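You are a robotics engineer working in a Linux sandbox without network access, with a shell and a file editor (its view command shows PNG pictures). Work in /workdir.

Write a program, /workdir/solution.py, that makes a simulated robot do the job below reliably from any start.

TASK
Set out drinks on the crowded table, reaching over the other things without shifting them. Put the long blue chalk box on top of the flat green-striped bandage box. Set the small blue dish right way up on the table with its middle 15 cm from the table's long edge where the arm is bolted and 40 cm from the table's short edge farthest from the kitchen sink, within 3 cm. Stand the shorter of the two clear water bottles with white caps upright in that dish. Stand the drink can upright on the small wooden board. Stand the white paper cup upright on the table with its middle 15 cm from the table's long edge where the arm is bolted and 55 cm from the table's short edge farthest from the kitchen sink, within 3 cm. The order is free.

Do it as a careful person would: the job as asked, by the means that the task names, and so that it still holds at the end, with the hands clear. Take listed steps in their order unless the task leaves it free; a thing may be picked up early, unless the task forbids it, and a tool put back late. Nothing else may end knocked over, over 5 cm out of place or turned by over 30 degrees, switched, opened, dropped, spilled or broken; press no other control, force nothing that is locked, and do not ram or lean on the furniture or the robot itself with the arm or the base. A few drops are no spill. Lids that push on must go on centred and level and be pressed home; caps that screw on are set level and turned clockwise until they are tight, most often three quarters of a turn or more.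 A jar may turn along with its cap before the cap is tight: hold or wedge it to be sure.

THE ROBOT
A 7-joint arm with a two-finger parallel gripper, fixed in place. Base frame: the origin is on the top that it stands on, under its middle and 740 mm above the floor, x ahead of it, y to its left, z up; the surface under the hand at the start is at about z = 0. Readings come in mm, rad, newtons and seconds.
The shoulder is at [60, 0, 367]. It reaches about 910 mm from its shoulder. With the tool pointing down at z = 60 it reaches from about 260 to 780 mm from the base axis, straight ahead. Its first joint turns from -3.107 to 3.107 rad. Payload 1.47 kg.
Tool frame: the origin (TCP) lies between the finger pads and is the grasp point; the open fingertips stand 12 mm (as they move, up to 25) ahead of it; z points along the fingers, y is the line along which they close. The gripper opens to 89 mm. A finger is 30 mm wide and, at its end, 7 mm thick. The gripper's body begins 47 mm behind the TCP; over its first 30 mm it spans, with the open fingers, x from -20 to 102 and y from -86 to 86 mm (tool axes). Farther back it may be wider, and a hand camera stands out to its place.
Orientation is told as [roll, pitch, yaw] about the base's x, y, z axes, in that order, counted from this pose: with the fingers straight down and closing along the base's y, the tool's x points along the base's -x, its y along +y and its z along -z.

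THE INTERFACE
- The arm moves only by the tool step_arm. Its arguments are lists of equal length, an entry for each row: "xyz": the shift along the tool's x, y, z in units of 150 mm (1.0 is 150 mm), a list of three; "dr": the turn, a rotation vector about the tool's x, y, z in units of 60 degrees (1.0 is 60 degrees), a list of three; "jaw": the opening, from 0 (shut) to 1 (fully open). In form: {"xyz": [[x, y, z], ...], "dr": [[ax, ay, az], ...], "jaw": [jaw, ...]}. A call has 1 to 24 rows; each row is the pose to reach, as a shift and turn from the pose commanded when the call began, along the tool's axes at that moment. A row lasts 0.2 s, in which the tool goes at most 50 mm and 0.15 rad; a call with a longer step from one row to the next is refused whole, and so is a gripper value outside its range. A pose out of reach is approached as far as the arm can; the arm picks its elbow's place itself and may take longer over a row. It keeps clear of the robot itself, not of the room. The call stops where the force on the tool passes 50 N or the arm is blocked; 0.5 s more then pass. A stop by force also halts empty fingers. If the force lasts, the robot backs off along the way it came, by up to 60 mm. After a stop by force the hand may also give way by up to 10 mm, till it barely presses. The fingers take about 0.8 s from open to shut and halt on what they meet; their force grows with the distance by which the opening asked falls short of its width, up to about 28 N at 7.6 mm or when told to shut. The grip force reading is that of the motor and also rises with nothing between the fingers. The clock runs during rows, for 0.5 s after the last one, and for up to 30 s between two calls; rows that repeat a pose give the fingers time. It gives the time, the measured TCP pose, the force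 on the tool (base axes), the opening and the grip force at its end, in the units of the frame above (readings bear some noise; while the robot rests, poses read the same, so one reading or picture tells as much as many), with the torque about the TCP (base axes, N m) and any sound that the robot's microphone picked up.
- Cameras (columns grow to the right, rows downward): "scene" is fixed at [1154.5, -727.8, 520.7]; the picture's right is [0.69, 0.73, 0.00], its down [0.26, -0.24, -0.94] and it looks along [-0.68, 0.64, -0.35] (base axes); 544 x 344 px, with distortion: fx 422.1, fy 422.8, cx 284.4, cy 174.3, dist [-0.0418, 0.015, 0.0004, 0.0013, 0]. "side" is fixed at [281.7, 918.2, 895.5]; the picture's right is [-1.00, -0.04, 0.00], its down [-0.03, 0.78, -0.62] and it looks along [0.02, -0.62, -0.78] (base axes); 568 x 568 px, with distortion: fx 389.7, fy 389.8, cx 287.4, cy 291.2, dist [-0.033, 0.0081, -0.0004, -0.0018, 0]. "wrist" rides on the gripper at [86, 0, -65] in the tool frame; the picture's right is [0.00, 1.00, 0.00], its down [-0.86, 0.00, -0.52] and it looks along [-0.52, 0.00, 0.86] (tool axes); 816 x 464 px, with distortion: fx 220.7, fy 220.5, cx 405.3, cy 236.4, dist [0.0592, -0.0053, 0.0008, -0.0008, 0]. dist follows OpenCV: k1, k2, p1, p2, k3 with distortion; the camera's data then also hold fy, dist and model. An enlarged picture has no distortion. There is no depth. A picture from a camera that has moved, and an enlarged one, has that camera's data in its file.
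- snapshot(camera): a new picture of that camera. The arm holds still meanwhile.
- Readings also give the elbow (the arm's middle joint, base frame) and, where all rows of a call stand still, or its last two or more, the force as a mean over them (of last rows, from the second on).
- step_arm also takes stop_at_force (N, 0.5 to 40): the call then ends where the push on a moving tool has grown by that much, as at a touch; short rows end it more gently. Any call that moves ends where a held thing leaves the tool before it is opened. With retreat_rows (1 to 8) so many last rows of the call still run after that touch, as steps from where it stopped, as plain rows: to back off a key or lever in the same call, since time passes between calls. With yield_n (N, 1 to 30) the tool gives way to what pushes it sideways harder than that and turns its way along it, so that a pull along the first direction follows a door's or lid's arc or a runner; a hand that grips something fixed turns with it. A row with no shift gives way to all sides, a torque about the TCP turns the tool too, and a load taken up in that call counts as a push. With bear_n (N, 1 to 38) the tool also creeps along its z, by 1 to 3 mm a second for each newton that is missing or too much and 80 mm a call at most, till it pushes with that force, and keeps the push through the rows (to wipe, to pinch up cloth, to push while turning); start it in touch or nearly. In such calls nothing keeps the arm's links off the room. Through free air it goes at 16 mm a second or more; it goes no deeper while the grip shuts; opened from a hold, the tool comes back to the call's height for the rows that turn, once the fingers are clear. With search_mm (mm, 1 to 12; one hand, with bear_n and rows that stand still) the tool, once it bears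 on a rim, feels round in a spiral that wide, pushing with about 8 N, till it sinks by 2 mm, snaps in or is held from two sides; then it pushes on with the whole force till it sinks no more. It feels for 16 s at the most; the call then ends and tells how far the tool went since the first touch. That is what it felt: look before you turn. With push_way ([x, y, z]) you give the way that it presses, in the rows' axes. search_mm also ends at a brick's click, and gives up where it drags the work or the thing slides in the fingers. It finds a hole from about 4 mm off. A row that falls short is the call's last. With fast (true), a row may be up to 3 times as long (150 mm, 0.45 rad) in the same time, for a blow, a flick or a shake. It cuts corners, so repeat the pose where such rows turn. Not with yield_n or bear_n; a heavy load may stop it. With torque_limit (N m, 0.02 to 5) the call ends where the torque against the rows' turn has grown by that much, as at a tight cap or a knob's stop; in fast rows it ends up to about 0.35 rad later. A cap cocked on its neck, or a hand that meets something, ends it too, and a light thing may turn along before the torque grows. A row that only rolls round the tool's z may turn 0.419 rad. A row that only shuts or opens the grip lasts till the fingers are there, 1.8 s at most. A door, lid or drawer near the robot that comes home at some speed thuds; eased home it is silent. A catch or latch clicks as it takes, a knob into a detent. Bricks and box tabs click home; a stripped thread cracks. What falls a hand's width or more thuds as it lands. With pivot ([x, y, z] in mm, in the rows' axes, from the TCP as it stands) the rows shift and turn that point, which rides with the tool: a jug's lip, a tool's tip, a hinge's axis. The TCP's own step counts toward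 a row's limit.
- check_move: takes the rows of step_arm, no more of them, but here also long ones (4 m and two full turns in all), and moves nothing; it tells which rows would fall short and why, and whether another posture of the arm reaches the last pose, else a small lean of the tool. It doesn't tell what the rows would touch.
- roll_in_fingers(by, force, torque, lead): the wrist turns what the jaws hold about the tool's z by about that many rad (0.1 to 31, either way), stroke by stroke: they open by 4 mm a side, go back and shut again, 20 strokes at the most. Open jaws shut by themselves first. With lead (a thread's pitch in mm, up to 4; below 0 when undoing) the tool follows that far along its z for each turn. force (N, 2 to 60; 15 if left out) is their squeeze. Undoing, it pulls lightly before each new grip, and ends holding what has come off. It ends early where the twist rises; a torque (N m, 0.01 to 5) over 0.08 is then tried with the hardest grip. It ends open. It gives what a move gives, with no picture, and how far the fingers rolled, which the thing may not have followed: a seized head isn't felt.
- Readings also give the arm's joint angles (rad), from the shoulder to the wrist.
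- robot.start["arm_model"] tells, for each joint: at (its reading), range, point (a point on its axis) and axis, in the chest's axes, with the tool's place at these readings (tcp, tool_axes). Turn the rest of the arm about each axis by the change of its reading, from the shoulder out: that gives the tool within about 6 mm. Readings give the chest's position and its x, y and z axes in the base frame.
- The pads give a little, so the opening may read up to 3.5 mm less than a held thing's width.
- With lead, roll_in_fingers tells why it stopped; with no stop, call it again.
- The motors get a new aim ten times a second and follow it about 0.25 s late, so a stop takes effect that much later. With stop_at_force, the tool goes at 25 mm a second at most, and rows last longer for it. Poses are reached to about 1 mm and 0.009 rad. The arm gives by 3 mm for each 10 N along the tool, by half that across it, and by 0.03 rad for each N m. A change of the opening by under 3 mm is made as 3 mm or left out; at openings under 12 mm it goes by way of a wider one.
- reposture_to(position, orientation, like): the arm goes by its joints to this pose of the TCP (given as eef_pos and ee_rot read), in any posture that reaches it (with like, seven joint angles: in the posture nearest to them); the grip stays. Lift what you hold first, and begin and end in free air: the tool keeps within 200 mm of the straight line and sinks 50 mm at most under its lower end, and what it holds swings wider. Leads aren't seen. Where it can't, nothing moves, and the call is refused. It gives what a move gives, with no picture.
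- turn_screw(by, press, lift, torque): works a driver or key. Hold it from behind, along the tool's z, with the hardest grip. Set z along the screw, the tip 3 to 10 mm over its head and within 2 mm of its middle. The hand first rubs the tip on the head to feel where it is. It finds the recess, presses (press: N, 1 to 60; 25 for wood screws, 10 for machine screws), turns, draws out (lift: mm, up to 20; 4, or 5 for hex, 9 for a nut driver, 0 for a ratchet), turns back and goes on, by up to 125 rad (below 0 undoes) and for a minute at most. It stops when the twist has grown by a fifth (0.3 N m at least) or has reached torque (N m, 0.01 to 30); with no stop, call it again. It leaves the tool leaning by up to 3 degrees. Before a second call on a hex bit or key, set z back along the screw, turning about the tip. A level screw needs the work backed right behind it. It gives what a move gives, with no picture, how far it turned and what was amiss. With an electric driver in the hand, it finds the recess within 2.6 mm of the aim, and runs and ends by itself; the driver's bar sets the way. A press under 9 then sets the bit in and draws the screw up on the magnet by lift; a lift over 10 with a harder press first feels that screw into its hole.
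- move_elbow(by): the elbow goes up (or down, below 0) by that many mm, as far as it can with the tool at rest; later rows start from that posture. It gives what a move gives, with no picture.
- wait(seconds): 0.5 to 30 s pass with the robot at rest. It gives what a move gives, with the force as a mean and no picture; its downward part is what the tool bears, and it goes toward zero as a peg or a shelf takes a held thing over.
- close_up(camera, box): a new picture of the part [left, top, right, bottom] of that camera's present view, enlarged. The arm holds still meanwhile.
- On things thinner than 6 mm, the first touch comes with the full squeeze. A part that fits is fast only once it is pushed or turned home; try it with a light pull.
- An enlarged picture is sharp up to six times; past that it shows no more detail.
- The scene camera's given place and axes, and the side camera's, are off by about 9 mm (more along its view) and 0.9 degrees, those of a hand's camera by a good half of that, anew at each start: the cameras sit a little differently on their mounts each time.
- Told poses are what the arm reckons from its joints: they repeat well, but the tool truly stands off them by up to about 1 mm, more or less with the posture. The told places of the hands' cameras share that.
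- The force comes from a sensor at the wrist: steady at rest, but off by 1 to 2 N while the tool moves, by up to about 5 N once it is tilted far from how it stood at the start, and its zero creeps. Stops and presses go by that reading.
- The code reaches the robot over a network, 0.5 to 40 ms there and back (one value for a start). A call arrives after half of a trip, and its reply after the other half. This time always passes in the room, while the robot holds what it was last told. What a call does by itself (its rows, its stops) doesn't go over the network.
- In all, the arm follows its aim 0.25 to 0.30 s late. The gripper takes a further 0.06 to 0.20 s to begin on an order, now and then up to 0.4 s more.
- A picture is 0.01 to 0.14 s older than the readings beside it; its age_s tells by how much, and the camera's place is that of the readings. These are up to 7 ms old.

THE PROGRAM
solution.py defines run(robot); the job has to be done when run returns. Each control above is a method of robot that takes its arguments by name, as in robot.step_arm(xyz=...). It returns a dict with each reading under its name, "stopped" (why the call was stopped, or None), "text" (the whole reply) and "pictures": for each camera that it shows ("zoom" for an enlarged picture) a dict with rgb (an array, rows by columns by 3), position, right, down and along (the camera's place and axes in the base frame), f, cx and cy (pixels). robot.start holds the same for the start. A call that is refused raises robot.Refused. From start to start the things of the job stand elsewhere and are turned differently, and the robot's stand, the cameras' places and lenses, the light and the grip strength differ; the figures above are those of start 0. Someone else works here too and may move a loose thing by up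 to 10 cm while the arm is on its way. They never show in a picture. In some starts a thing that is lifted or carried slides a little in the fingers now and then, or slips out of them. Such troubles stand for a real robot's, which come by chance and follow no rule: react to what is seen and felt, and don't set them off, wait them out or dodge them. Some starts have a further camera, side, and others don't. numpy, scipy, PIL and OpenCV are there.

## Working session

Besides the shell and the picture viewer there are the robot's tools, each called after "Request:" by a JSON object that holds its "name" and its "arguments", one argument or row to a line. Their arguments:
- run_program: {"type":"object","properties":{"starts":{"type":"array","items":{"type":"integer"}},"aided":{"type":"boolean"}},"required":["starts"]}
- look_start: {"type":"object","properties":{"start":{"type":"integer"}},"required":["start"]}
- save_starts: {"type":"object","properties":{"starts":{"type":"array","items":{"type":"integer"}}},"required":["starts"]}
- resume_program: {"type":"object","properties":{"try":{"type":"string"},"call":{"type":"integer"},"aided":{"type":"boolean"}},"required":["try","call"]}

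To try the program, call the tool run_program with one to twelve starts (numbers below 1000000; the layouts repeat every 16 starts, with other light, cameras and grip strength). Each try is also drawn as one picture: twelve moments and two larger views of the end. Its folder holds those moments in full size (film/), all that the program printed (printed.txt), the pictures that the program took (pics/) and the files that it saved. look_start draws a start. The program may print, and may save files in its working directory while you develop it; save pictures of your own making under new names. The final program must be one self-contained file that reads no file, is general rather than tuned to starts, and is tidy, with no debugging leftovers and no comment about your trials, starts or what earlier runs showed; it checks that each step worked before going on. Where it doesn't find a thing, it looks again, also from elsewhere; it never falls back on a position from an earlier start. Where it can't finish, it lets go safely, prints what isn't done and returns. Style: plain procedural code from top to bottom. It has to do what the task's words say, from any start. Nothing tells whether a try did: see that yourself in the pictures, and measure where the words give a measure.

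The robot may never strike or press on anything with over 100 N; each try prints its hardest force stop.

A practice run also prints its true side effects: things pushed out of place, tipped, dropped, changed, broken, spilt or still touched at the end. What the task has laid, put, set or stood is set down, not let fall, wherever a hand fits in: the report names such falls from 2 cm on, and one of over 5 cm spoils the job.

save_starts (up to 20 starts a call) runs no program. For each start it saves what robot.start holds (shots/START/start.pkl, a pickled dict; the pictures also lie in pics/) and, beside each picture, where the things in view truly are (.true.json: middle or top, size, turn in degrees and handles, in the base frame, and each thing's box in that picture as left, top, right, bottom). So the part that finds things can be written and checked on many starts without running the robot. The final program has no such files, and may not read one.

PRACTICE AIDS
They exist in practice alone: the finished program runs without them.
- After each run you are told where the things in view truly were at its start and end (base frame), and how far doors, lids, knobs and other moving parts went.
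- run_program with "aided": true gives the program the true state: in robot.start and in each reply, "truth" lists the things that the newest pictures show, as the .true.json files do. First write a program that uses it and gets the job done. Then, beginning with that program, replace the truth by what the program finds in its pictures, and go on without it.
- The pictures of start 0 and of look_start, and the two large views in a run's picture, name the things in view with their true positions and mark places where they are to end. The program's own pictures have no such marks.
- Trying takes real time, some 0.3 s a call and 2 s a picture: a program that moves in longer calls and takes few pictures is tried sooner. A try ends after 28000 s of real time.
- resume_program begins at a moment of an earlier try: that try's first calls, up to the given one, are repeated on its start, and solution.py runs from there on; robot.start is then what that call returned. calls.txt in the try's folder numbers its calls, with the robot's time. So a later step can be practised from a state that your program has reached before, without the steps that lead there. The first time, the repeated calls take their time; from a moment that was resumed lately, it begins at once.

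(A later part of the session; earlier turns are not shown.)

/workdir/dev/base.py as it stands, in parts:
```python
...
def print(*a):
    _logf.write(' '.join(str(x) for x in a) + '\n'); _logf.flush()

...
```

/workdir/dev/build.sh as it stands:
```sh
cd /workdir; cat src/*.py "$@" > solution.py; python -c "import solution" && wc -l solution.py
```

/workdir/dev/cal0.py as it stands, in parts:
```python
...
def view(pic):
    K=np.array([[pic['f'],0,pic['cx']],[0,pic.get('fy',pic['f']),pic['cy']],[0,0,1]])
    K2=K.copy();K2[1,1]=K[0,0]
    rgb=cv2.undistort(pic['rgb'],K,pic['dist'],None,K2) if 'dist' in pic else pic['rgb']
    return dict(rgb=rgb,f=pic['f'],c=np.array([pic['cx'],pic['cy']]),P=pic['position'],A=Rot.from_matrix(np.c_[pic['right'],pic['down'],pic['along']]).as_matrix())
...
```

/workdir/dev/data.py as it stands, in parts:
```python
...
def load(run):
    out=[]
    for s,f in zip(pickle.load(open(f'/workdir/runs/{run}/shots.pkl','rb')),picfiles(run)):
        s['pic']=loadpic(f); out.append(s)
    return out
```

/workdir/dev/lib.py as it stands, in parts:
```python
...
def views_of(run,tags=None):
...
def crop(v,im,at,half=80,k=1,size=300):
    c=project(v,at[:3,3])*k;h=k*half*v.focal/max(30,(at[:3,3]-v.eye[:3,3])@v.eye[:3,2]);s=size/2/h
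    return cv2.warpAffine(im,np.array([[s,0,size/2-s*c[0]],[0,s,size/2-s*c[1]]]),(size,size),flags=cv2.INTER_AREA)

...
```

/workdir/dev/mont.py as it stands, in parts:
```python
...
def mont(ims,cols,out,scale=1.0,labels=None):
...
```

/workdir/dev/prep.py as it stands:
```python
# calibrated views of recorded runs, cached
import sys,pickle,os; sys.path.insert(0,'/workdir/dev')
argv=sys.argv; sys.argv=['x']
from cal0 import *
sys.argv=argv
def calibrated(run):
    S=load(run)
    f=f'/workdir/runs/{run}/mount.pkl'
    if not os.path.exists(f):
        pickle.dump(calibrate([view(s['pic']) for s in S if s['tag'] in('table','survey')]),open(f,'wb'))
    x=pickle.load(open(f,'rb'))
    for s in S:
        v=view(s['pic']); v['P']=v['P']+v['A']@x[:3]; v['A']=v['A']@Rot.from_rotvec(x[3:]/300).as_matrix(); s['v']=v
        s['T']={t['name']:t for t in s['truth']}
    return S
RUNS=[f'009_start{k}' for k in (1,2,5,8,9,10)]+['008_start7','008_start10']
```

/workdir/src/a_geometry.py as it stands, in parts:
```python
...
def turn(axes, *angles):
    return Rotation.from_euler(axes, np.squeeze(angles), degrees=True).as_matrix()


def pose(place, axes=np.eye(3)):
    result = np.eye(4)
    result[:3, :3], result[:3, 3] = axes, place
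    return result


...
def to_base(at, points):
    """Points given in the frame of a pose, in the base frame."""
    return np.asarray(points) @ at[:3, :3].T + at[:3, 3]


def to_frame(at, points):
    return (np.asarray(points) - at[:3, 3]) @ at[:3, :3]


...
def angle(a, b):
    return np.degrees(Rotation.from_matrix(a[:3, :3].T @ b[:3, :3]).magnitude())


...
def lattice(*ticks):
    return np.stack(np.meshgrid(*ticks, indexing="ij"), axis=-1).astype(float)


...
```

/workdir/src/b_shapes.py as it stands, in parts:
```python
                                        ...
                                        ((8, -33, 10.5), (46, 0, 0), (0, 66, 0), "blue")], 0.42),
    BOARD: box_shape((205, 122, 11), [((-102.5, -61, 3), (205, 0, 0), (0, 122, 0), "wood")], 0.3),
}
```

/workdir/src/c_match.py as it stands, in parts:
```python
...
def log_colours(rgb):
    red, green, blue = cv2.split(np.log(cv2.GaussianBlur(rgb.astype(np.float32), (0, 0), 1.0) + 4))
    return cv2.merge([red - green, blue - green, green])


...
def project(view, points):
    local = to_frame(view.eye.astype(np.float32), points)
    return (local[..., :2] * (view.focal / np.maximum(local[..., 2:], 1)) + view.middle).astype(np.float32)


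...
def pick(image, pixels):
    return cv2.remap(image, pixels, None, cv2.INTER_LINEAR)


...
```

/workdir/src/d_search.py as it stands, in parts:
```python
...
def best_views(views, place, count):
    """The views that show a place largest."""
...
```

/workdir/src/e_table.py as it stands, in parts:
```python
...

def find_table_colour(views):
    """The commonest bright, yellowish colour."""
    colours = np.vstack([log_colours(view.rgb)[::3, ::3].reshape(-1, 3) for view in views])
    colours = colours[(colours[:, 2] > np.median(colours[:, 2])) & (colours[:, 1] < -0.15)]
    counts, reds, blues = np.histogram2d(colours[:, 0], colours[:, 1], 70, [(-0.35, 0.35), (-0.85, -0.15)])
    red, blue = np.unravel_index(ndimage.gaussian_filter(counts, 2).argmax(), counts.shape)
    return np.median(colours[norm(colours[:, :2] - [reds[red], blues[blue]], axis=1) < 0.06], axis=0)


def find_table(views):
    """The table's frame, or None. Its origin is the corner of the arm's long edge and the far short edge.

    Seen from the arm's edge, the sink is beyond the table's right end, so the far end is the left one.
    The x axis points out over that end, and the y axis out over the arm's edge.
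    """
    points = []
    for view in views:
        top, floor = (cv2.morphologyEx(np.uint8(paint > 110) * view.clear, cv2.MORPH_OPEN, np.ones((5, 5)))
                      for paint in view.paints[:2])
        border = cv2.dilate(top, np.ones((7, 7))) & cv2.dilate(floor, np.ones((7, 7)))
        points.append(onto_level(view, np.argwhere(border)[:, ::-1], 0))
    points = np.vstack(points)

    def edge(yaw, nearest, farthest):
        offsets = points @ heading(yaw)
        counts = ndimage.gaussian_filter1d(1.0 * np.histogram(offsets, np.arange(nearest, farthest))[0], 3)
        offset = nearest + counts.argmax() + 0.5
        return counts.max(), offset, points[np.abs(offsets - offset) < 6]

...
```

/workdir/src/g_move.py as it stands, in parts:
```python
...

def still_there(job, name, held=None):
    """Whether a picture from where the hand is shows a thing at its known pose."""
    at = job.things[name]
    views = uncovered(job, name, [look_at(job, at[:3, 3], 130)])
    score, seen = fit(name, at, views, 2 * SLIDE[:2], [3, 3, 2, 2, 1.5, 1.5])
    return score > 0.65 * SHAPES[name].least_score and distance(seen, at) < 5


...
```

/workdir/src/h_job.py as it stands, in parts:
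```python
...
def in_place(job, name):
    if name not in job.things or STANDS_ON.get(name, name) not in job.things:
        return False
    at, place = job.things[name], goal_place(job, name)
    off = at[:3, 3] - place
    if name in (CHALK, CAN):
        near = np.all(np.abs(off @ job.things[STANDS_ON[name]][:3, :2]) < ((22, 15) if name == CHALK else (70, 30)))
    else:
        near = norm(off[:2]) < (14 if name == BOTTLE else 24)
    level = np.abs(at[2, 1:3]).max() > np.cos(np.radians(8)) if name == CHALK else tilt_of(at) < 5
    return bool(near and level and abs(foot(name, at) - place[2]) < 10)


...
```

View /workdir/tmp/a.png

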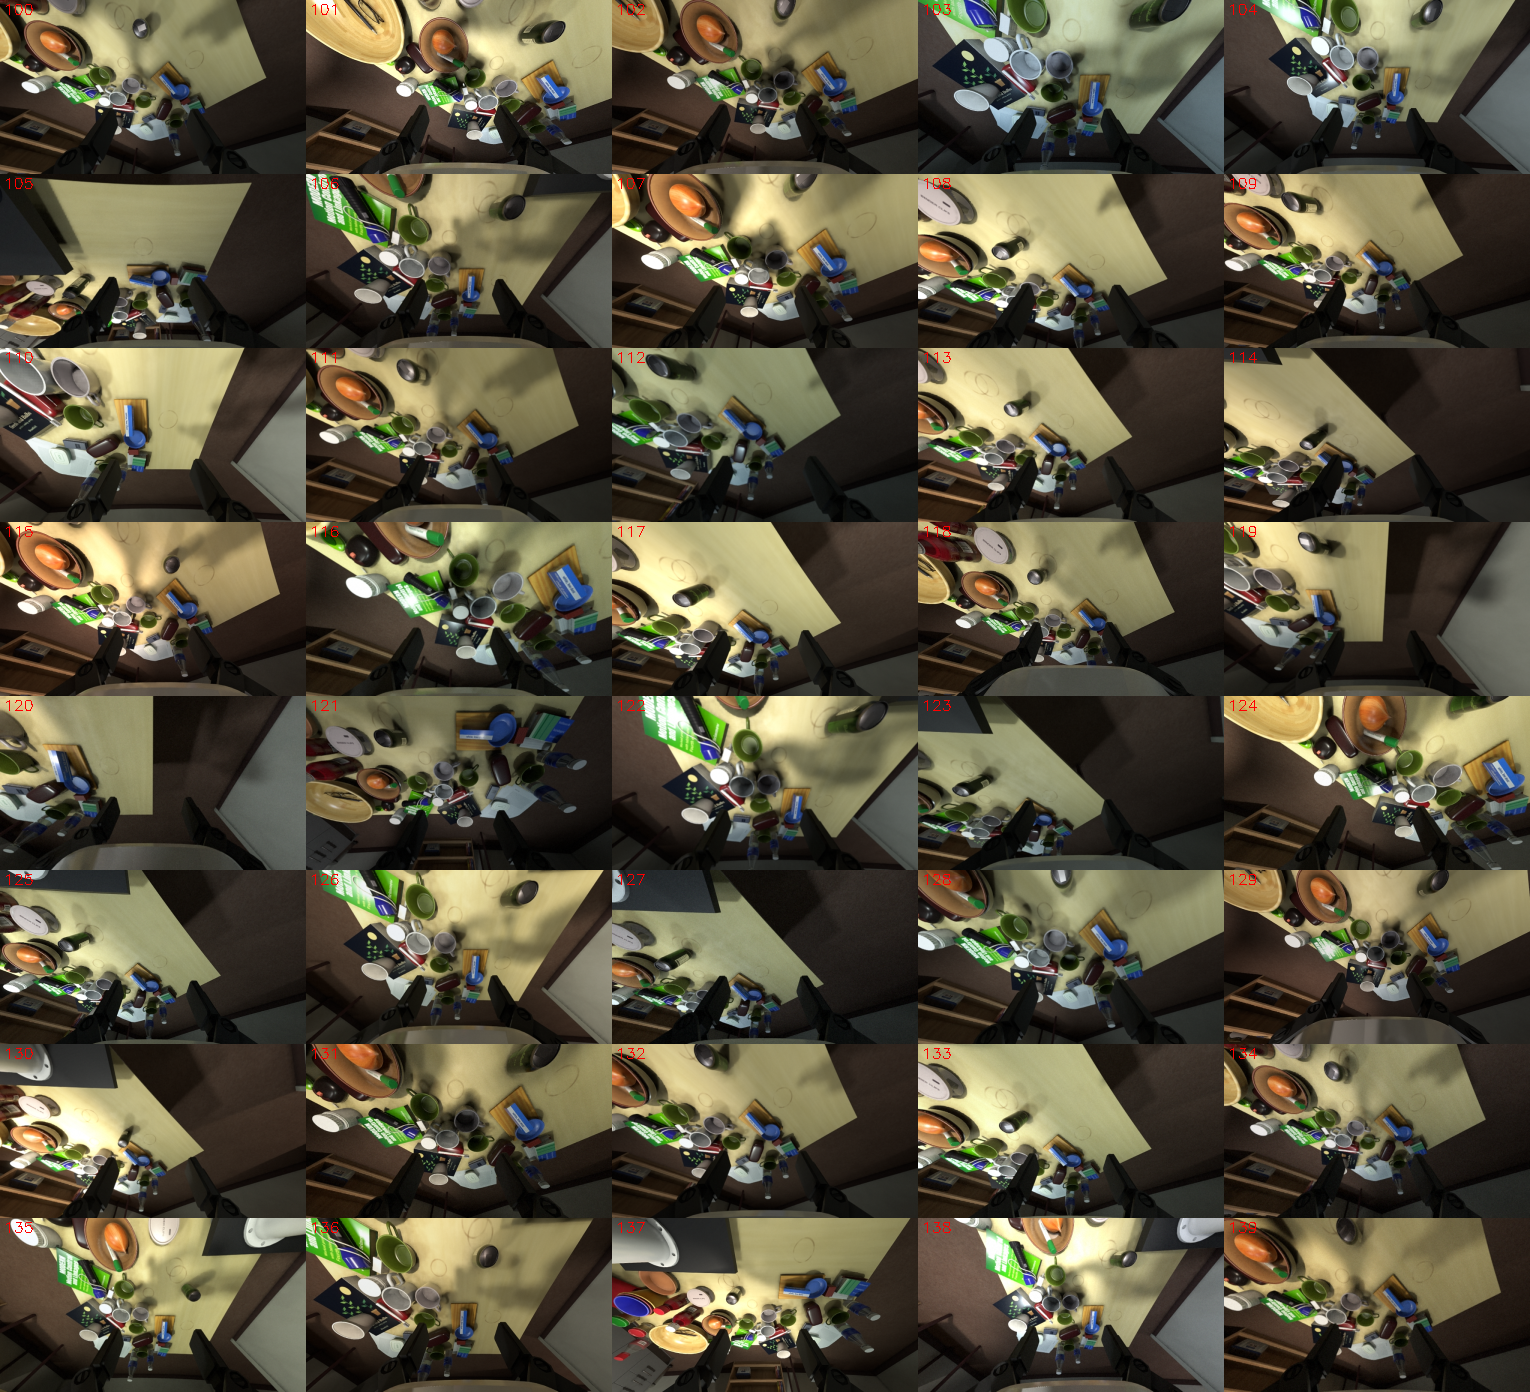

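```bash
cd /workdir && python - <<'E'
import re
s=open('src/e_table.py').read()
a=s.index('def find_table_colour');b=s.index('def find_table(')
s=s[:a]+'''def find_table_colour(views):
    """The commonest yellowish colour, where bright parts count most."""
    colours = np.vstack([log_colours(view.rgb)[::3, ::3].reshape(-1, 3) for view in views])
    colours = colours[(colours[:, 1] < -0.15) & (colours[:, 2] < np.log(235))]
    colours = colours[colours[:, 2] > np.percentile(colours[:, 2], 85) - 0.7]
    counts, reds, blues = np.histogram2d(colours[:, 0], colours[:, 1], 70, [(-0.35, 0.35), (-0.85, -0.15)],
                                         weights=np.exp(2 * colours[:, 2]))
    red, blue = np.unravel_index(ndimage.gaussian_filter(counts, 2).argmax(), counts.shape)
    return np.median(colours[norm(colours[:, :2] - [reds[red], blues[blue]], axis=1) < 0.06], axis=0)


'''+s[b:]
s=s.replace('''        border = cv2.dilate(top, np.ones((7, 7))) & cv2.dilate(floor, np.ones((7, 7)))
''','''        steps = cv2.Canny(cv2.GaussianBlur(view.rgb[..., 1], (0, 0), 1.0), 20, 30, L2gradient=True)
        border = steps & cv2.dilate(top, np.ones((7, 7))) & cv2.dilate(floor, np.ones((15, 15)))
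''')
open('src/e_table.py','w').write(s)
E
cat > tmp/t5.py <<'E'
exec(open('/workdir/dev/lib.py').read())
import pickle,json
rows=[]
for k in [*range(16),*range(100,140)]:
    s=pickle.load(open(f'shots/{k}/start.pkl','rb'));p=s['pictures']['wrist'];T={}
    for f in glob.glob(f'shots/{k}/pics/*.true.json'):
        j=json.load(open(f))
        for t in (j if isinstance(j,list) else j.get('things',[])): T[t['name']]=t
    st=T['bare table strip'];tb=pose(st['top'],turn('z',st['yaw']))@pose([630,120,0])
    v=SimpleNamespace(rgb=p['rgb'],eye=pose(p['position'],np.c_[p['right'],p['down'],p['along']]),focal=np.float32(p['f']),middle=np.float32([p['cx'],p['cy']]))
    X=to_base(tb,lattice(np.arange(-420,-30,10),np.arange(-250,-30,10),[0])[:,:,0]);c=pick(log_colours(v.rgb),project(v,X)).reshape(-1,3);c=c[c[:,2]>3]
    if len(c)<20: continue
    ref=np.median(c,0);e=find_table_colour([v]);rows.append(np.r_[k,ref,e-ref])
R=np.array(rows);print(R.min(0).round(2),R.max(0).round(2),R.std(0).round(3),sep='\n')
for run in RUNS:
    V=views_of(run,['table','survey']);T=V[0].T;st=T['bare table strip'];tb=pose(st['top'],turn('z',st['yaw']))@pose([630,120,0])
    tab=find_table(V[:3]);tab2=find_table(V)
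    print(run,(find_table_colour(V[:3])-REF).round(2),None if tab is None else to_frame(tb,tab[:3,3]).round(1),to_frame(tb,tab2[:3,3]).round(1),angle(tab2,tb).round(1),to_frame(tb,to_base(tab2,(-475,-150,0))).round(1))
E
python tmp/t5.py
```

```text
Traceback (most recent call last):
  File "/workdir/tmp/t5.py", line 9, in <module>
    st=T['bare table strip'];tb=pose(st['top'],turn('z',st['yaw']))@pose([630,120,0])
       ~^^^^^^^^^^^^^^^^^^^^
KeyError: 'bare table strip'
```

```bash
cd /workdir && sed -i "s/for f in glob.glob(f'shots\/{k}\/pics/for f in glob.glob(f'shots\/{k%16}\/pics/" tmp/t5.py && python tmp/t5.py
```

```text
[ 0.   -0.08 -0.41  4.6   0.   -0.03 -0.03]
[ 1.39e+02  1.30e-01 -2.20e-01  5.21e+00  2.00e-02  2.00e-02  2.40e-01]
[5.1587e+01 3.5000e-02 3.8000e-02 1.2000e-01 4.0000e-03 8.0000e-03
 4.7000e-02]
009_start1 [ 0.   -0.   -0.04] [8.8 3.5 0. ] [7.8 3.5 0. ] 0.0 [-467.2 -146.5    0. ]
009_start2 [ 0.01 -0.01  0.04] [4.7 7.  0. ] [4.7 6.  0. ] 0.1 [-470.1 -144.8    0. ]
009_start5 [0.01 0.   0.01] [0.9 4.5 0. ] [0.9 4.5 0. ] 0.0 [-474.1 -145.5    0. ]
009_start8 [ 0.    0.   -0.04] [4.5 4.5 0. ] [4.7 4.1 0. ] 0.1 [-470.5 -145.1    0. ]
009_start9 [ 0.03 -0.    0.06] [4.3 6.9 0. ] [4.5 5.5 0. ] 0.0 [-470.5 -144.5    0. ]
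009_start10 [0.   0.   0.04] [4.5 6.5 0. ] [5.5 4.5 0. ] 0.0 [-469.5 -145.5    0. ]
008_start7 [ 0.   -0.01 -0.01] [4.5 4.5 0. ] [4.5 4.5 0. ] 0.0 [-470.5 -145.5    0. ]
008_start10 [ 0.   -0.01 -0.  ] [5.7 5.1 0. ] [5.5 5.5 0. ] 0.0 [-469.5 -144.5    0. ]
```

```bash
cd /workdir && cat > tmp/t6.py <<'E'
exec(open('/workdir/dev/lib.py').read())
out=[]
for run in RUNS[1:4:2]:
    V=views_of(run,['table','survey']);T=V[0].T;st=T['bare table strip'];tb=pose(st['top'],turn('z',st['yaw']))@pose([630,120,0])
    print([ (n,t) for n,t in T.items() if 'table' in n or 'place' in n])
    for P in [(0,0,0),(0,-200,0),(-300,0,0)]:
        at=tb@pose(P)
        for v in best_views(V,at[:3,3],2):
            k=4;im=cv2.resize(v.rgb[:,:,::-1],None,fx=k,fy=k,interpolation=cv2.INTER_CUBIC)
            for q in project(v,to_base(tb,[(-a,0,0) for a in range(0,500,6)]+[(0,-a,0) for a in range(0,500,6)])):
                cv2.circle(im,tuple(np.clip((q+.5)*k-.5,-1e5,1e5).astype(int).tolist()),1,(0,0,255),-1)
            out.append(crop(v,im,at,40,k,240))
mont(out,6,'/workdir/tmp/a.png')
E
python tmp/t6.py
```

```text
[('bare table strip', {'name': 'bare table strip', 'top': [156.0, 156.0, 0.0], 'size': [1160.0, 230.0], 'yaw': 45.0})]
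[('bare table strip', {'name': 'bare table strip', 'top': [170.0, 0.0, 0.0], 'size': [1160.0, 230.0], 'yaw': 0.0})]
```

View /workdir/tmp/a.png

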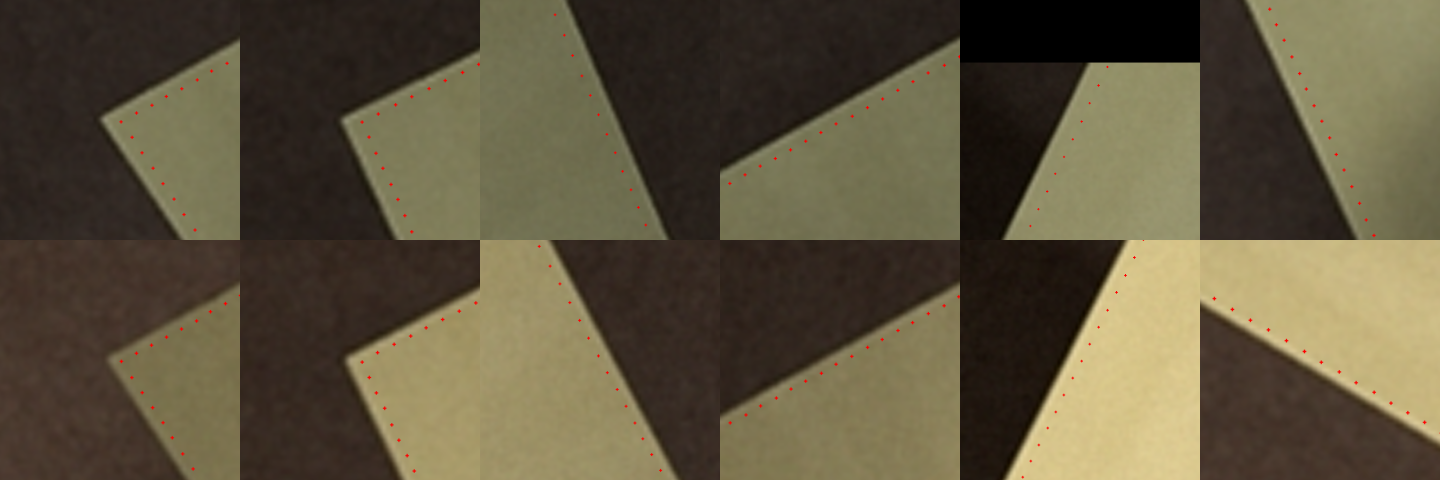

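```bash
cd /workdir && sed -i 's/(-102.5, -61, 3)/(-102.5, -61, 0)/' src/b_shapes.py && sed -i 's/def still_there(job, name, held=None)/def still_there(job, name)/' src/g_move.py && sed -i 's/(14 if name == BOTTLE else 24)/(14 if name == BOTTLE else 22)/' src/h_job.py && sh dev/build.sh dev/harness.py
```

```text
1232 solution.py
```

Request:
{"name": "run_program", "arguments": {
  "starts": [0,9],
  "aided": true
}}

```text
start 0: the program ran to its end; ended at 440 s after 350 calls; force stops 0; side effects: none; picture: runs/012_start0/film.png
truly, at the start (base frame, mm): blue chalk box middle [491.0, 172.0, 43.0], turned 43.0 degrees; bandage box middle [661.0, 355.0, 31.0], turned 33.0 degrees; blue dish middle [549.0, 240.0, 24.0], turned 45.0 degrees; bare table strip top [120.0, 120.0, 0.0], turned 45.0 degrees; small water bottle middle [769.0, 328.0, 63.0], turned -5.0 degrees; drink can middle [322.0, 25.0, 53.0], turned 104.0 degrees; small wooden board middle [509.0, 195.0, 6.0], turned 45.0 degrees; paper cup middle [756.0, -130.0, 80.0], turned 18.0 degrees; marker cap middle [384.0, -217.0, 72.0], turned -24.0 degrees; flashlight switch middle [503.0, -256.0, 60.0], slid to -0.0 (shut 0.0, open 7.0); vitamin bottle cap middle [582.0, -155.0, 71.0], turned 150.0 degrees; flashlight middle [514.0, -259.0, 47.0], turned 146.0 degrees; wrist strap middle [532.0, -258.0, 44.0]; green cup middle [441.0, -157.0, 29.0], turned -139.0 degrees; flashlight tail cap middle [474.0, -316.0, 45.0], turned 146.0 degrees; green marker middle [372.0, -253.0, 47.0], turned -24.0 degrees
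truly, at the end (base frame, mm): blue chalk box middle [659.0, 352.0, 59.0], turned 33.0 degrees; bandage box middle [660.0, 355.0, 31.0], turned 33.0 degrees; blue dish middle [303.0, 266.0, 13.0], turned 36.0 degrees; bare table strip top [120.0, 120.0, 0.0], turned 45.0 degrees; small water bottle middle [303.0, 264.0, 67.0], turned 33.0 degrees; drink can middle [509.0, 193.0, 64.0], turned 122.0 degrees; small wooden board middle [509.0, 195.0, 6.0], turned 45.0 degrees; paper cup middle [211.0, 156.0, 35.0], turned -163.0 degrees; red wooden block middle [609.0, 281.0, 21.0], turned 45.0 degrees; small water bottle cap middle [303.0, 264.0, 128.0], turned 33.0 degrees; large glasses case lid middle [682.0, 162.0, 45.0], turned to -0.0 degrees (shut 0.0, open 108.0); white memo pad middle [666.0, 346.0, 10.0], turned 37.0 degrees; large glasses case middle [682.0, 162.0, 14.0], turned -17.0 degrees; green cup middle [596.0, 55.0, 29.0], turned 100.0 degrees; water bottle cap middle [850.0, 230.0, 186.0], turned 10.0 degrees; green cup middle [779.0, 232.0, 29.0], turned -72.0 degrees
truly, parts that move: flashlight switch slides from 0 (shut) to 7 (open) mm: -0 at the start, -0 to -0 on the way, -0 at the end; red tin lid turns from 0 (shut) to 108 (open) degrees: -0 at the start, -0 to -0 on the way, -0 at the end; thick catalog cover turns from 0 (shut) to 175 (open) degrees: -0 at the start, -0 to -0 on the way, -0 at the end; large glasses case lid turns from 0 (shut) to 108 (open) degrees: -0 at the start, -0 to -0 on the way, -0 at the end; phone lid turns from 0 (shut) to 155 (open) degrees: -0 at the start, -0 to -0 on the way, -0 at the end
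The chalk box is in its place.
The blue dish is in its place.
The drink can is in its place.
The paper cup is in its place.
The short water bottle is in its place.

start 9: the program ran to its end; ended at 442 s after 357 calls; force stops 0; side effects: none; picture: runs/012_start9/film.png
truly, at the start (base frame, mm): blue chalk box middle [226.0, 469.0, 43.0], turned 88.0 degrees; bandage box middle [216.0, 718.0, 31.0], turned 78.0 degrees; blue dish middle [218.0, 558.0, 24.0], turned 90.0 degrees; bare table strip top [0.0, 170.0, 0.0], turned 90.0 degrees; small water bottle middle [312.0, 776.0, 63.0], turned 40.0 degrees; drink can middle [242.0, 181.0, 53.0], turned 23.0 degrees; small wooden board middle [222.0, 498.0, 6.0], turned 90.0 degrees; paper cup middle [626.0, 443.0, 80.0], turned 63.0 degrees; low grey mug middle [351.0, 360.0, 32.0], turned 115.0 degrees; green cup middle [382.0, 461.0, 29.0], turned 145.0 degrees; white mug middle [455.0, 321.0, 42.0], turned -83.0 degrees; toothbrush middle [500.0, 419.0, 69.0], turned 117.0 degrees; large glasses case lid middle [368.0, 597.0, 45.0], turned to -0.0 degrees (shut 0.0, open 108.0); red tin lid middle [505.0, 399.0, 52.0], turned to -0.0 degrees (shut 0.0, open 108.0); vitamin bottle cap middle [521.0, 302.0, 71.0], turned -165.0 degrees; green cup middle [423.0, 201.0, 29.0], turned -94.0 degrees
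truly, at the end (base frame, mm): blue chalk box middle [214.0, 716.0, 59.0], turned 78.0 degrees; bandage box middle [216.0, 718.0, 31.0], turned 78.0 degrees; blue dish middle [27.0, 396.0, 13.0], turned 113.0 degrees; bare table strip top [0.0, 170.0, 0.0], turned 90.0 degrees; small water bottle middle [26.0, 390.0, 67.0], turned 64.0 degrees; drink can middle [221.0, 498.0, 64.0], turned 45.0 degrees; small wooden board middle [222.0, 498.0, 6.0], turned 90.0 degrees; paper cup middle [31.0, 272.0, 35.0], turned -83.0 degrees; red wooden block middle [232.0, 629.0, 21.0], turned 90.0 degrees; small water bottle cap middle [26.0, 390.0, 128.0], turned 64.0 degrees; large glasses case lid middle [368.0, 597.0, 45.0], turned to -0.0 degrees (shut 0.0, open 108.0); white memo pad middle [226.0, 716.0, 10.0], turned 82.0 degrees; large glasses case middle [368.0, 597.0, 14.0], turned 28.0 degrees; green cup middle [382.0, 461.0, 29.0], turned 145.0 degrees; water bottle cap middle [438.0, 764.0, 186.0], turned 55.0 degrees; green cup middle [386.0, 716.0, 29.0], turned -27.0 degrees
truly, parts that move: large glasses case lid turns from 0 (shut) to 108 (open) degrees: -0 at the start, -0 to -0 on the way, -0 at the end; red tin lid turns from 0 (shut) to 108 (open) degrees: -0 at the start, -0 to -0 on the way, -0 at the end; flashlight switch slides from 0 (shut) to 7 (open) mm: -0 at the start, -0 to -0 on the way, -0 at the end; small glasses case lid turns from 0 (shut) to 108 (open) degrees: -0 at the start, -0 to -0 on the way, -0 at the end; thick catalog cover turns from 0 (shut) to 175 (open) degrees: -0 at the start, -0 to -0 on the way, -0 at the end; phone lid turns from 0 (shut) to 155 (open) degrees: -0 at the start, -0 to -0 on the way, -0 at the end
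The chalk box is in its place.
The blue dish is in its place.
The drink can is in its place.
The paper cup is in its place.
The short water bottle is in its place.
```

```bash
cd /workdir; cat runs/012_start0/log.txt | cut -c1-150
```

```text
  9 p3    11s find_table_colour [0.01,-0.3,5.08]
  9 p3    11s find_table [480.8,655.5,0.0] 45.0
 10 p3    14s    moved: green cup [155,212,0] tilt 0
 13 p4    16s    moved: green cup [-155,-212,0] tilt 0
 22 p7    26s    moved: green cup [155,212,0] tilt 0
 25 p8    31s    moved: green cup [183,177,0] tilt 0
 34 p11   42s    moved: green cup [-183,-177,0] tilt 0
 36 p12   43s find_mount [-2.8,-2.1,0.3]
 36 p12   43s find_table [483.4,654.6,0.0] 44.9
 36 p12   43s search chalk box r620 0.52 [492,170,43] t15 err[1.3,-2.1,0.2] T16
 36 p12   43s search drink can r620 0.48 [323,24,51] t0 err[1.1,-1.3,-1.7] T0
 36 p12   43s search paper cup r620 0.57 [756,-132,80] t0 err[-0.2,-2.0,0.5] T0
 36 p12   43s search short water bottle r620 0.63 [771,325,64] t0 err[1.8,-2.8,0.7] T0
 36 p12   43s search tall water bottle r620 0.54 [851,228,100] t0
 36 p12   43s search blue dish r620 0.78 [550,240,22] t0 err[0.7,-0.3,-1.7] T0
 36 p12   43s search bandage box r620 0.71 [660,353,30] t0 err[-1.3,-2.5,-1.2] T0
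 36 p12   43s search wooden board r620 0.57 [510,193,4] t0 err[0.6,-2.2,-2.4] T0
 37 p12   70s    moved: green cup [183,177,0] tilt 0
 43 p14   74s    moved: green cup [-183,-177,0] tilt 0
 43 p14   74s    moved: green cup [183,177,0] tilt 0
 44 p14   76s    moved: green cup [-183,-177,0] tilt 0
 44 p14   76s    moved: green cup [183,177,0] tilt 0
 45 p15   76s    moved: green cup [-183,-177,0] tilt 0
 45 p15   76s    moved: green cup [183,177,0] tilt 0
 45 p15   76s search bandage box r140 0.69 [660,352,30] t0 err[-1.2,-3.2,-1.1] T0
 46 p15   78s    moved: green cup [-183,-177,0] tilt 0
 46 p15   78s    moved: green cup [-155,-212,0] tilt 0
 47 p15   79s    moved: green cup [155,212,0] tilt 0
 47 p15   79s    moved: green cup [-155,-212,0] tilt 0
 48 p16   79s    moved: green cup [155,212,0] tilt 0
 48 p16   79s    moved: green cup [-155,-212,0] tilt 0
 49 p16   81s    moved: green cup [155,212,0] tilt 0
 52 p17   84s    moved: green cup [-155,-212,0] tilt 0
 53 p17   85s    moved: green cup [155,212,0] tilt 0
 53 p17   85s    moved: green cup [-155,-212,0] tilt 0
 54 p18   85s    moved: green cup [155,212,0] tilt 0
 54 p18   85s    moved: green cup [-155,-212,0] tilt 0
 54 p18   85s search chalk box r140 0.59 [493,169,43] t16 err[1.6,-2.5,0.3] T16
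 54 p18   85s plan chalk box cost 2.4 [460,21,54,21,20,6] w26/54
 55 p18   87s    moved: green cup [155,212,0] tilt 0
 58 p19   90s still_there chalk box True 0.67 d0.3
 61 p20   96s still_there chalk box True 0.62 d0.5
 62 p20   97s take chalk box True w26.0 ff28.1 q[-0.2,0.6,0.6,2.4,0.8,-0.3,-1.3]
 65 p21  102s check_grip d0 a0 [493,169,116] t16 err[-0.4,-0.5,1.0] T15 w 26.0 ff 27.9
 67 p21  106s    moved: green cup [183,177,0] tilt 0
 71 p22  109s check_grip d0 a0 [660,352,111] t0 err[0.9,-0.2,3.8] T0 w 26.0 ff 27.7
 73 p23  110s still_there bandage box True 0.59 d2.1
 76 p23  117s    stopped: stopped in row 19: the force on the  [658,351,76] F [0.3,0.0,0.3] w 26.0
 77 p23  118s set_down True [694,30,76,6,2,0] dz5.2 F[0.4,-0.2,0.4] q[0.5,1.0,-0.0,1.2,0.0,0.8,-0.0]
 87 p25  129s    moved: green cup [-183,-177,0] tilt 0
 87 p25  129s    moved: green cup [183,177,0] tilt 0
 88 p25  130s    moved: green cup [-183,-177,0] tilt 0
 88 p25  130s    moved: green cup [183,177,0] tilt 0
 89 p26  130s    moved: green cup [-183,-177,0] tilt 0
 89 p26  130s    moved: green cup [183,177,0] tilt 0
 89 p26  130s search chalk box r140 0.65 [660,350,59] t1 err[0.8,-2.3,0.1] T0 | 0.48 d27
 89 p26  130s work_on chalk box -> True
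 90 p26  132s    moved: green cup [-183,-177,0] tilt 0
 93 p27  135s    moved: green cup [183,177,0] tilt 0
 94 p27  136s    moved: green cup [-183,-177,0] tilt 0
 94 p27  136s    moved: green cup [183,177,0] tilt 0
 95 p28  136s    moved: green cup [-183,-177,0] tilt 0
 95 p28  136s    moved: green cup [183,177,0] tilt 0
 96 p28  138s    moved: green cup [-183,-177,0] tilt 0
 98 p29  139s search blue dish r140 0.81 [550,239,24] t0 err[1.0,-2.0,-0.0] T0
 98 p29  139s plan blue dish cost 0.9 [497,26,44,17,90,0] w7/30
100 p29  145s    moved: green cup [183,177,0] tilt 0
101 p29  146s    moved: green cup [-183,-177,0] tilt 0
101 p29  146s    moved: green cup [183,177,0] tilt 0
102 p30  146s    moved: green cup [-183,-177,0] tilt 0
102 p30  146s    moved: green cup [183,177,0] tilt 0
102 p30  146s still_there blue dish True 0.68 d0.5
103 p30  150s    moved: green cup [-183,-177,0] tilt 0
103 p30  150s    moved: green cup [183,177,0] tilt 0
104 p30  151s    moved: green cup [-183,-177,0] tilt 0
104 p30  151s    moved: green cup [183,177,0] tilt 0
105 p31  151s    moved: green cup [-183,-177,0] tilt 0
105 p31  151s    moved: green cup [183,177,0] tilt 0
105 p31  151s still_there blue dish True 0.62 d0.8
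106 p31  153s    moved: green cup [-183,-177,0] tilt 0
106 p31  153s    moved: green cup [183,177,0] tilt 0
106 p31  153s take blue dish True w7.1 ff27.8 q[0.5,0.6,-0.0,2.3,0.0,-0.1,-1.6]
107 p31  155s    moved: green cup [-183,-177,0] tilt 0
107 p31  155s    moved: green cup [183,177,0] tilt 0
108 p31  156s    moved: green cup [-183,-177,0] tilt 0
108 p31  156s    moved: green cup [183,177,0] tilt 0
109 p32  156s    moved: green cup [-183,-177,0] tilt 0
109 p32  156s    moved: green cup [183,177,0] tilt 0
109 p32  156s check_grip d4 a0 [550,239,77] t0 err[0.0,-1.0,-1.0] T3 w 6.9 ff 27.8
110 p32  157s    moved: green cup [-183,-177,0] tilt 0
110 p32  157s    moved: green cup [183,177,0] tilt 0
111 p32  158s    moved: green cup [-183,-177,0] tilt 0
114 p33  161s check_grip d0 a0 [302,270,46] t9 err[-1.0,-0.6,-0.7] T12 w 6.9 ff 27.6
117 p33  168s    stopped: stopped in row 18: the force on the  [261,252,37] F [0.5,-0.4,0.5] w 6.9
118 p33  169s set_down True [322,51,37,14,57,-9] dz0.0 F[0.7,-0.3,-0.1] q[1.3,0.5,-0.2,2.8,0.4,-0.4,-1.1]
122 p33  178s    moved: green cup [-155,-212,0] tilt 0
123 p33  179s    moved: green cup [155,212,0] tilt 0
123 p33  179s    moved: green cup [-155,-212,0] tilt 0
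124 p34  179s    moved: green cup [155,212,0] tilt 0
124 p34  179s    moved: green cup [-155,-212,0] tilt 0
130 p36  184s search blue dish r140 0.79 [303,264,12] t0 err[0.3,-1.9,-0.6] T0
130 p36  184s work_on blue dish -> True
131 p36  186s    moved: green cup [155,212,0] tilt 0
137 p38  192s    moved: green cup [-155,-212,0] tilt 0
138 p38  193s    moved: green cup [155,212,0] tilt 0
138 p38  193s    moved: green cup [-155,-212,0] tilt 0
139 p39  193s    moved: green cup [155,212,0] tilt 0
139 p39  193s    moved: green cup [-155,-212,0] tilt 0
139 p39  193s search wooden board r140 0.62 [510,193,8] t0 err[0.9,-2.3,1.5] T0
143 p40  198s    moved: green cup [155,212,0] tilt 0
144 p40  199s    moved: green cup [-155,-212,0] tilt 0
144 p40  199s    moved: green cup [155,212,0] tilt 0
145 p41  199s    moved: green cup [-155,-212,0] tilt 0
145 p41  199s    moved: green cup [155,212,0] tilt 0
146 p41  200s    moved: green cup [-155,-212,0] tilt 0
147 p41  201s    moved: green cup [155,212,0] tilt 0
147 p41  201s    moved: green cup [-155,-212,0] tilt 0
148 p42  201s    moved: green cup [155,212,0] tilt 0
148 p42  201s    moved: green cup [-155,-212,0] tilt 0
148 p42  201s search drink can r140 0.39 [323,24,53] t0 err[0.7,-1.4,0.2] T0
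148 p42  201s plan drink can cost 0.3 [264,5,77,0,0,0] w53/80
149 p42  204s    moved: green cup [155,212,0] tilt 0
150 p42  206s    moved: green cup [-155,-212,0] tilt 0
150 p42  206s    moved: green cup [155,212,0] tilt 0
151 p42  206s    moved: green cup [-155,-212,0] tilt 0
151 p42  206s    moved: green cup [155,212,0] tilt 0
152 p43  206s    moved: green cup [-155,-212,0] tilt 0
152 p43  206s    moved: green cup [155,212,0] tilt 0
152 p43  206s still_there drink can True 0.42 d0.9
153 p43  211s    moved: green cup [-155,-212,0] tilt 0
153 p43  211s    moved: green cup [155,212,0] tilt 0
154 p43  212s    moved: green cup [-155,-212,0] tilt 0
154 p43  212s    moved: green cup [155,212,0] tilt 0
155 p44  212s    moved: green cup [-155,-212,0] tilt 0
155 p44  212s    moved: green cup [155,212,0] tilt 0
155 p44  212s still_there drink can True 0.40 d4.1
156 p44  214s    moved: green cup [-155,-212,0] tilt 0
156 p44  214s    moved: green cup [155,212,0] tilt 0
156 p44  214s take drink can True w52.4 ff27.9 q[0.1,0.1,0.0,3.0,-0.0,0.1,0.0]
157 p44  215s    moved: green cup [-155,-212,0] tilt 0
157 p44  215s    moved: green cup [155,212,0] tilt 0
158 p44  216s    moved: green cup [-155,-212,0] tilt 0
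158 p44  216s    moved: green cup [155,212,0] tilt 0
159 p45  216s    moved: green cup [-155,-212,0] tilt 0
159 p45  216s    moved: green cup [155,212,0] tilt 0
159 p45  216s check_grip d4 a0 [323,24,77] t0 err[-0.3,-0.4,-4.0] T0 w 52.4 ff 27.2
160 p45  217s    moved: green cup [-155,-212,0] tilt 0
160 p45  217s    moved: green cup [155,212,0] tilt 0
161 p45  219s    moved: green cup [-155,-212,0] tilt 0
162 p45  220s    moved: green cup [155,212,0] tilt 0
163 p45  221s    moved: green cup [183,177,0] tilt 0
164 p45  222s    moved: green cup [-183,-177,0] tilt 0
164 p45  222s    moved: green cup [183,177,0] tilt 0
165 p46  222s    moved: green cup [-183,-177,0] tilt 0
165 p46  222s    moved: green cup [183,177,0] tilt 0
165 p46  222s check_grip d0 a0 [510,193,101] t0 err[-0.1,-0.3,-4.0] T0 w 52.4 ff 27.9
166 p46  223s    moved: green cup [-183,-177,0] tilt 0
166 p46  223s    moved: green cup [183,177,0] tilt 0
167 p47  223s    moved: green cup [-183,-177,0] tilt 0
167 p47  223s    moved: green cup [183,177,0] tilt 0
167 p47  223s still_there wooden board True 0.64 d0.6
168 p47  224s    moved: green cup [-183,-177,0] tilt 0
168 p47  224s    moved: green cup [183,177,0] tilt 0
169 p47  225s    moved: green cup [-183,-177,0] tilt 0
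169 p47  225s    moved: green cup [183,177,0] tilt 0
170 p47  230s    moved: green cup [-183,-177,0] tilt 0
170 p47  230s    moved: green cup [183,177,0] tilt 0
170 p47  230s    stopped: stopped in row 21: the force on the  [510,192,89] F [0.5,-0.2,-1.8] w 52.4
171 p47  231s    moved: green cup [-183,-177,0] tilt 0
171 p47  231s    moved: green cup [183,177,0] tilt 0
171 p47  231s set_down True [489,23,89,0,0,0] dz-5.4 F[0.2,-0.2,-1.7] q[0.4,0.5,0.0,2.2,-0.0,0.5,-0.0]
172 p47  232s    moved: green cup [-183,-177,0] tilt 0
172 p47  232s    moved: green cup [183,177,0] tilt 0
173 p47  234s    moved: green cup [-183,-177,0] tilt 0
173 p47  234s    moved: green cup [183,177,0] tilt 0
174 p47  236s    moved: green cup [-183,-177,0] tilt 0
181 p49  244s    moved: green cup [-155,-212,0] tilt 0
182 p49  245s    moved: green cup [155,212,0] tilt 0
182 p49  245s    moved: green cup [-155,-212,0] tilt 0
183 p50  245s    moved: green cup [155,212,0] tilt 0
183 p50  245s    moved: green cup [-155,-212,0] tilt 0
183 p50  245s search drink can r140 0.39 [510,191,65] t0 err[1.2,-1.6,0.8] T0
183 p50  245s work_on drink can -> True
184 p50  248s    moved: green cup [155,212,0] tilt 0
193 p53  257s search paper cup r140 0.69 [755,-132,80] t0 err[-0.5,-2.0,0.1] T0
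193 p53  257s plan paper cup cost 1.9 [708,-11,102,10,-151,6] w69/89
197 p54  265s still_there paper cup True 0.51 d1.2
200 p55  270s still_there paper cup True 0.43 d0.3
201 p55  271s take paper cup True w68.0 ff5.0 q[-0.2,1.0,0.0,1.3,0.1,0.7,2.5]
204 p56  275s check_grip d4 a2 [756,-132,122] t2 err[0.2,-0.7,-0.6] T0 w 67.2 ff 4.4
210 p56  283s    moved: green cup [-155,-212,0] tilt 0
211 p56  285s    moved: green cup [155,212,0] tilt 0
212 p56  286s    moved: green cup [-155,-212,0] tilt 0
212 p56  286s    moved: green cup [155,212,0] tilt 0
213 p57  286s    moved: green cup [-155,-212,0] tilt 0
213 p57  286s    moved: green cup [155,212,0] tilt 0
213 p57  286s check_grip d1 a2 [209,158,92] t5 err[-0.9,1.9,-3.4] T10 w 67.2 ff 4.4
214 p57  287s    moved: green cup [-155,-212,0] tilt 0
214 p57  287s    moved: green cup [155,212,0] tilt 0
215 p57  288s    moved: green cup [-155,-212,0] tilt 0
215 p57  288s    moved: green cup [155,212,0] tilt 0
216 p57  294s    moved: green cup [-155,-212,0] tilt 0
216 p57  294s    moved: green cup [155,212,0] tilt 0
216 p57  294s    stopped: stopped in row 24: the force on the  [209,161,60] F [0.7,-0.2,0.5] w 67.2
217 p57  295s    moved: green cup [-155,-212,0] tilt 0
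217 p57  295s    moved: green cup [155,212,0] tilt 0
217 p57  295s set_down True [220,47,60,-7,-30,4] dz-1.0 F[0.6,-0.2,0.6] q[0.9,0.1,-0.0,3.0,0.4,0.2,0.2]
218 p57  296s    moved: green cup [-155,-212,0] tilt 0
218 p57  296s    moved: green cup [155,212,0] tilt 0
219 p57  298s    moved: green cup [-155,-212,0] tilt 0
219 p57  298s    moved: green cup [155,212,0] tilt 0
221 p57  301s    moved: green cup [-155,-212,0] tilt 0
222 p57  302s    moved: green cup [155,212,0] tilt 0
222 p57  302s    moved: green cup [-155,-212,0] tilt 0
223 p58  302s    moved: green cup [155,212,0] tilt 0
223 p58  302s    moved: green cup [-155,-212,0] tilt 0
227 p59  307s    moved: green cup [155,212,0] tilt 0
229 p60  308s search paper cup r140 0.38 [212,155,35] t0 err[1.4,-1.4,-0.2] T0
229 p60  308s work_on paper cup -> True
230 p60  310s    moved: green cup [-155,-212,0] tilt 0
231 p60  310s    moved: green cup [155,212,0] tilt 0
231 p60  310s    moved: green cup [-155,-212,0] tilt 0
232 p61  310s    moved: green cup [155,212,0] tilt 0
232 p61  310s    moved: green cup [-155,-212,0] tilt 0
238 p63  317s search blue dish r140 0.79 [303,264,13] t0 err[0.4,-1.8,-0.5] T0
239 p63  319s    moved: green cup [155,212,0] tilt 0
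240 p63  320s    moved: green cup [183,177,0] tilt 0
240 p63  320s    moved: green cup [-183,-177,0] tilt 0
241 p63  322s    moved: green cup [183,177,0] tilt 0
249 p66  329s search short water bottle r140 0.55 [770,325,63] t0 err[1.3,-2.8,0.1] T0 | 0.31 d129
249 p66  329s plan short water bottle cost 0.7 [779,25,125,23,-14,-6] w30/58
253 p67  334s still_there short water bottle True 0.47 d1.4
256 p68  339s still_there short water bottle True 0.45 d1.3
257 p68  341s take short water bottle True w30.0 ff27.9 q[0.5,1.1,-0.1,1.1,-0.1,0.6,0.4]
258 p68  345s    moved: small water bottle cap [0,0,105] tilt 1
260 p69  346s check_grip d5 a4 [766,324,168] t4 err[-2.9,-2.5,0.2] T0 w 30.0 ff 28.2
261 p69  347s    moved: small water bottle cap [0,0,4] tilt 6
262 p69  349s    moved: small water bottle cap [-102,14,0] tilt 4
263 p69  350s    moved: small water bottle cap [-99,-1,-1] tilt 3
264 p69  352s    moved: small water bottle cap [-95,-12,1] tilt 2
264 p69  352s    moved: green cup [-183,-177,0] tilt 0
264 p69  352s    moved: green cup [183,177,0] tilt 0
265 p69  353s    moved: small water bottle cap [-89,-26,-55] tilt 1
265 p69  353s    moved: green cup [-183,-177,0] tilt 0
265 p69  353s    moved: green cup [183,177,0] tilt 0
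266 p69  354s    moved: small water bottle cap [-82,-38,0] tilt 0
266 p69  354s    moved: green cup [-183,-177,0] tilt 0
268 p70  355s check_grip d6 a4 [303,264,113] t0 err[0.5,0.3,-3.7] T0 w 30.0 ff 27.7
270 p71  356s still_there blue dish True 0.76 d0.2
273 p71  363s    moved: small water bottle cap [-1,1,-50] tilt 0
273 p71  363s    stopped: stopped in row 23: the force on the  [302,262,130] F [0.7,-0.2,0.3] w 30.0
274 p71  364s set_down True [357,47,130,24,0,0] dz-3.7 F[1.0,-0.3,0.1] q[0.8,0.1,-0.0,3.0,-0.0,-0.3,0.0]
278 p71  369s    moved: green cup [-155,-212,0] tilt 0
279 p71  370s    moved: green cup [155,212,0] tilt 0
279 p71  370s    moved: green cup [-155,-212,0] tilt 0
280 p72  370s    moved: green cup [155,212,0] tilt 0
280 p72  370s    moved: green cup [-155,-212,0] tilt 0
286 p74  375s search short water bottle r140 0.45 [304,262,66] t0 err[0.6,-1.7,-0.8] T0
286 p74  375s work_on short water bottle -> True
287 p74  377s    moved: green cup [155,212,0] tilt 0
287 p74  377s    moved: green cup [-155,-212,0] tilt 0
288 p74  378s    moved: green cup [155,212,0] tilt 0
288 p74  378s    moved: green cup [-155,-212,0] tilt 0
289 p75  378s    moved: green cup [155,212,0] tilt 0
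289 p75  378s    moved: green cup [-155,-212,0] tilt 0
295 p77  383s search short water bottle r140 0.46 [304,262,67] t0 err[0.6,-1.6,-0.4] T0
296 p77  385s    moved: green cup [155,212,0] tilt 0
296 p77  385s    moved: green cup [-155,-212,0] tilt 0
297 p77  386s    moved: green cup [155,212,0] tilt 0
297 p77  386s    moved: green cup [-155,-212,0] tilt 0
298 p78  386s    moved: green cup [155,212,0] tilt 0
298 p78  386s    moved: green cup [-155,-212,0] tilt 0
304 p80  391s search blue dish r140 0.78 [303,264,12] t0 err[0.4,-1.8,-1.1] T0
305 p80  393s    moved: green cup [155,212,0] tilt 0
305 p80  393s    moved: green cup [-155,-212,0] tilt 0
306 p80  394s    moved: green cup [155,212,0] tilt 0
306 p80  394s    moved: green cup [-155,-212,0] tilt 0
307 p81  394s    moved: green cup [155,212,0] tilt 0
307 p81  394s    moved: green cup [-155,-212,0] tilt 0
311 p82  398s    moved: green cup [155,212,0] tilt 0
313 p83  399s search paper cup r140 0.39 [211,155,33] t3 err[-0.1,-1.5,-1.7] T0
320 p85  407s    moved: green cup [-155,-212,0] tilt 0
321 p85  408s    moved: green cup [155,212,0] tilt 0
321 p85  408s    moved: green cup [-155,-212,0] tilt 0
322 p86  408s    moved: green cup [155,212,0] tilt 0
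322 p86  408s    moved: green cup [-155,-212,0] tilt 0
322 p86  408s search drink can r140 0.39 [510,191,65] t0 err[1.1,-1.6,1.2] T0
323 p86  412s    moved: green cup [155,212,0] tilt 0
329 p88  418s    moved: green cup [-155,-212,0] tilt 0
330 p88  419s    moved: green cup [155,212,0] tilt 0
330 p88  419s    moved: green cup [-155,-212,0] tilt 0
331 p89  419s    moved: green cup [155,212,0] tilt 0
331 p89  419s    moved: green cup [-155,-212,0] tilt 0
331 p89  419s search wooden board r140 0.61 [510,193,8] t0 err[0.8,-2.2,1.6] T0
332 p89  422s    moved: green cup [155,212,0] tilt 0
333 p89  423s    moved: green cup [183,177,0] tilt 0
333 p89  423s    moved: green cup [-183,-177,0] tilt 0
334 p89  424s    moved: green cup [183,177,0] tilt 0
334 p89  424s    moved: green cup [-183,-177,0] tilt 0
335 p90  424s    moved: green cup [183,177,0] tilt 0
335 p90  424s    moved: green cup [-183,-177,0] tilt 0
336 p90  426s    moved: green cup [183,177,0] tilt 0
339 p91  429s    moved: green cup [-183,-177,0] tilt 0
339 p91  429s    moved: green cup [183,177,0] tilt 0
340 p91  430s    moved: green cup [-183,-177,0] tilt 0
340 p91  430s    moved: green cup [183,177,0] tilt 0
341 p92  430s    moved: green cup [-183,-177,0] tilt 0
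341 p92  430s    moved: green cup [183,177,0] tilt 0
341 p92  430s search chalk box r140 0.65 [659,350,59] t1 err[0.5,-2.5,0.1] T0
342 p92  433s    moved: green cup [-183,-177,0] tilt 0
343 p92  434s    moved: green cup [183,177,0] tilt 0
343 p92  434s    moved: green cup [-183,-177,0] tilt 0
344 p93  434s    moved: green cup [183,177,0] tilt 0
344 p93  434s    moved: green cup [-183,-177,0] tilt 0
345 p93  436s    moved: green cup [183,177,0] tilt 0
348 p94  439s    moved: green cup [-183,-177,0] tilt 0
348 p94  439s    moved: green cup [183,177,0] tilt 0
349 p94  440s    moved: green cup [-183,-177,0] tilt 0
349 p94  440s    moved: green cup [183,177,0] tilt 0
350 p95  440s    moved: green cup [-183,-177,0] tilt 0
350 p95  440s    moved: green cup [183,177,0] tilt 0
350 p95  440s search bandage box r140 0.52 [660,352,30] t0 err[-0.1,-3.5,-1.0] T0
350 p95  440s cpu 49
```

View /workdir/runs/012_start9/film.png

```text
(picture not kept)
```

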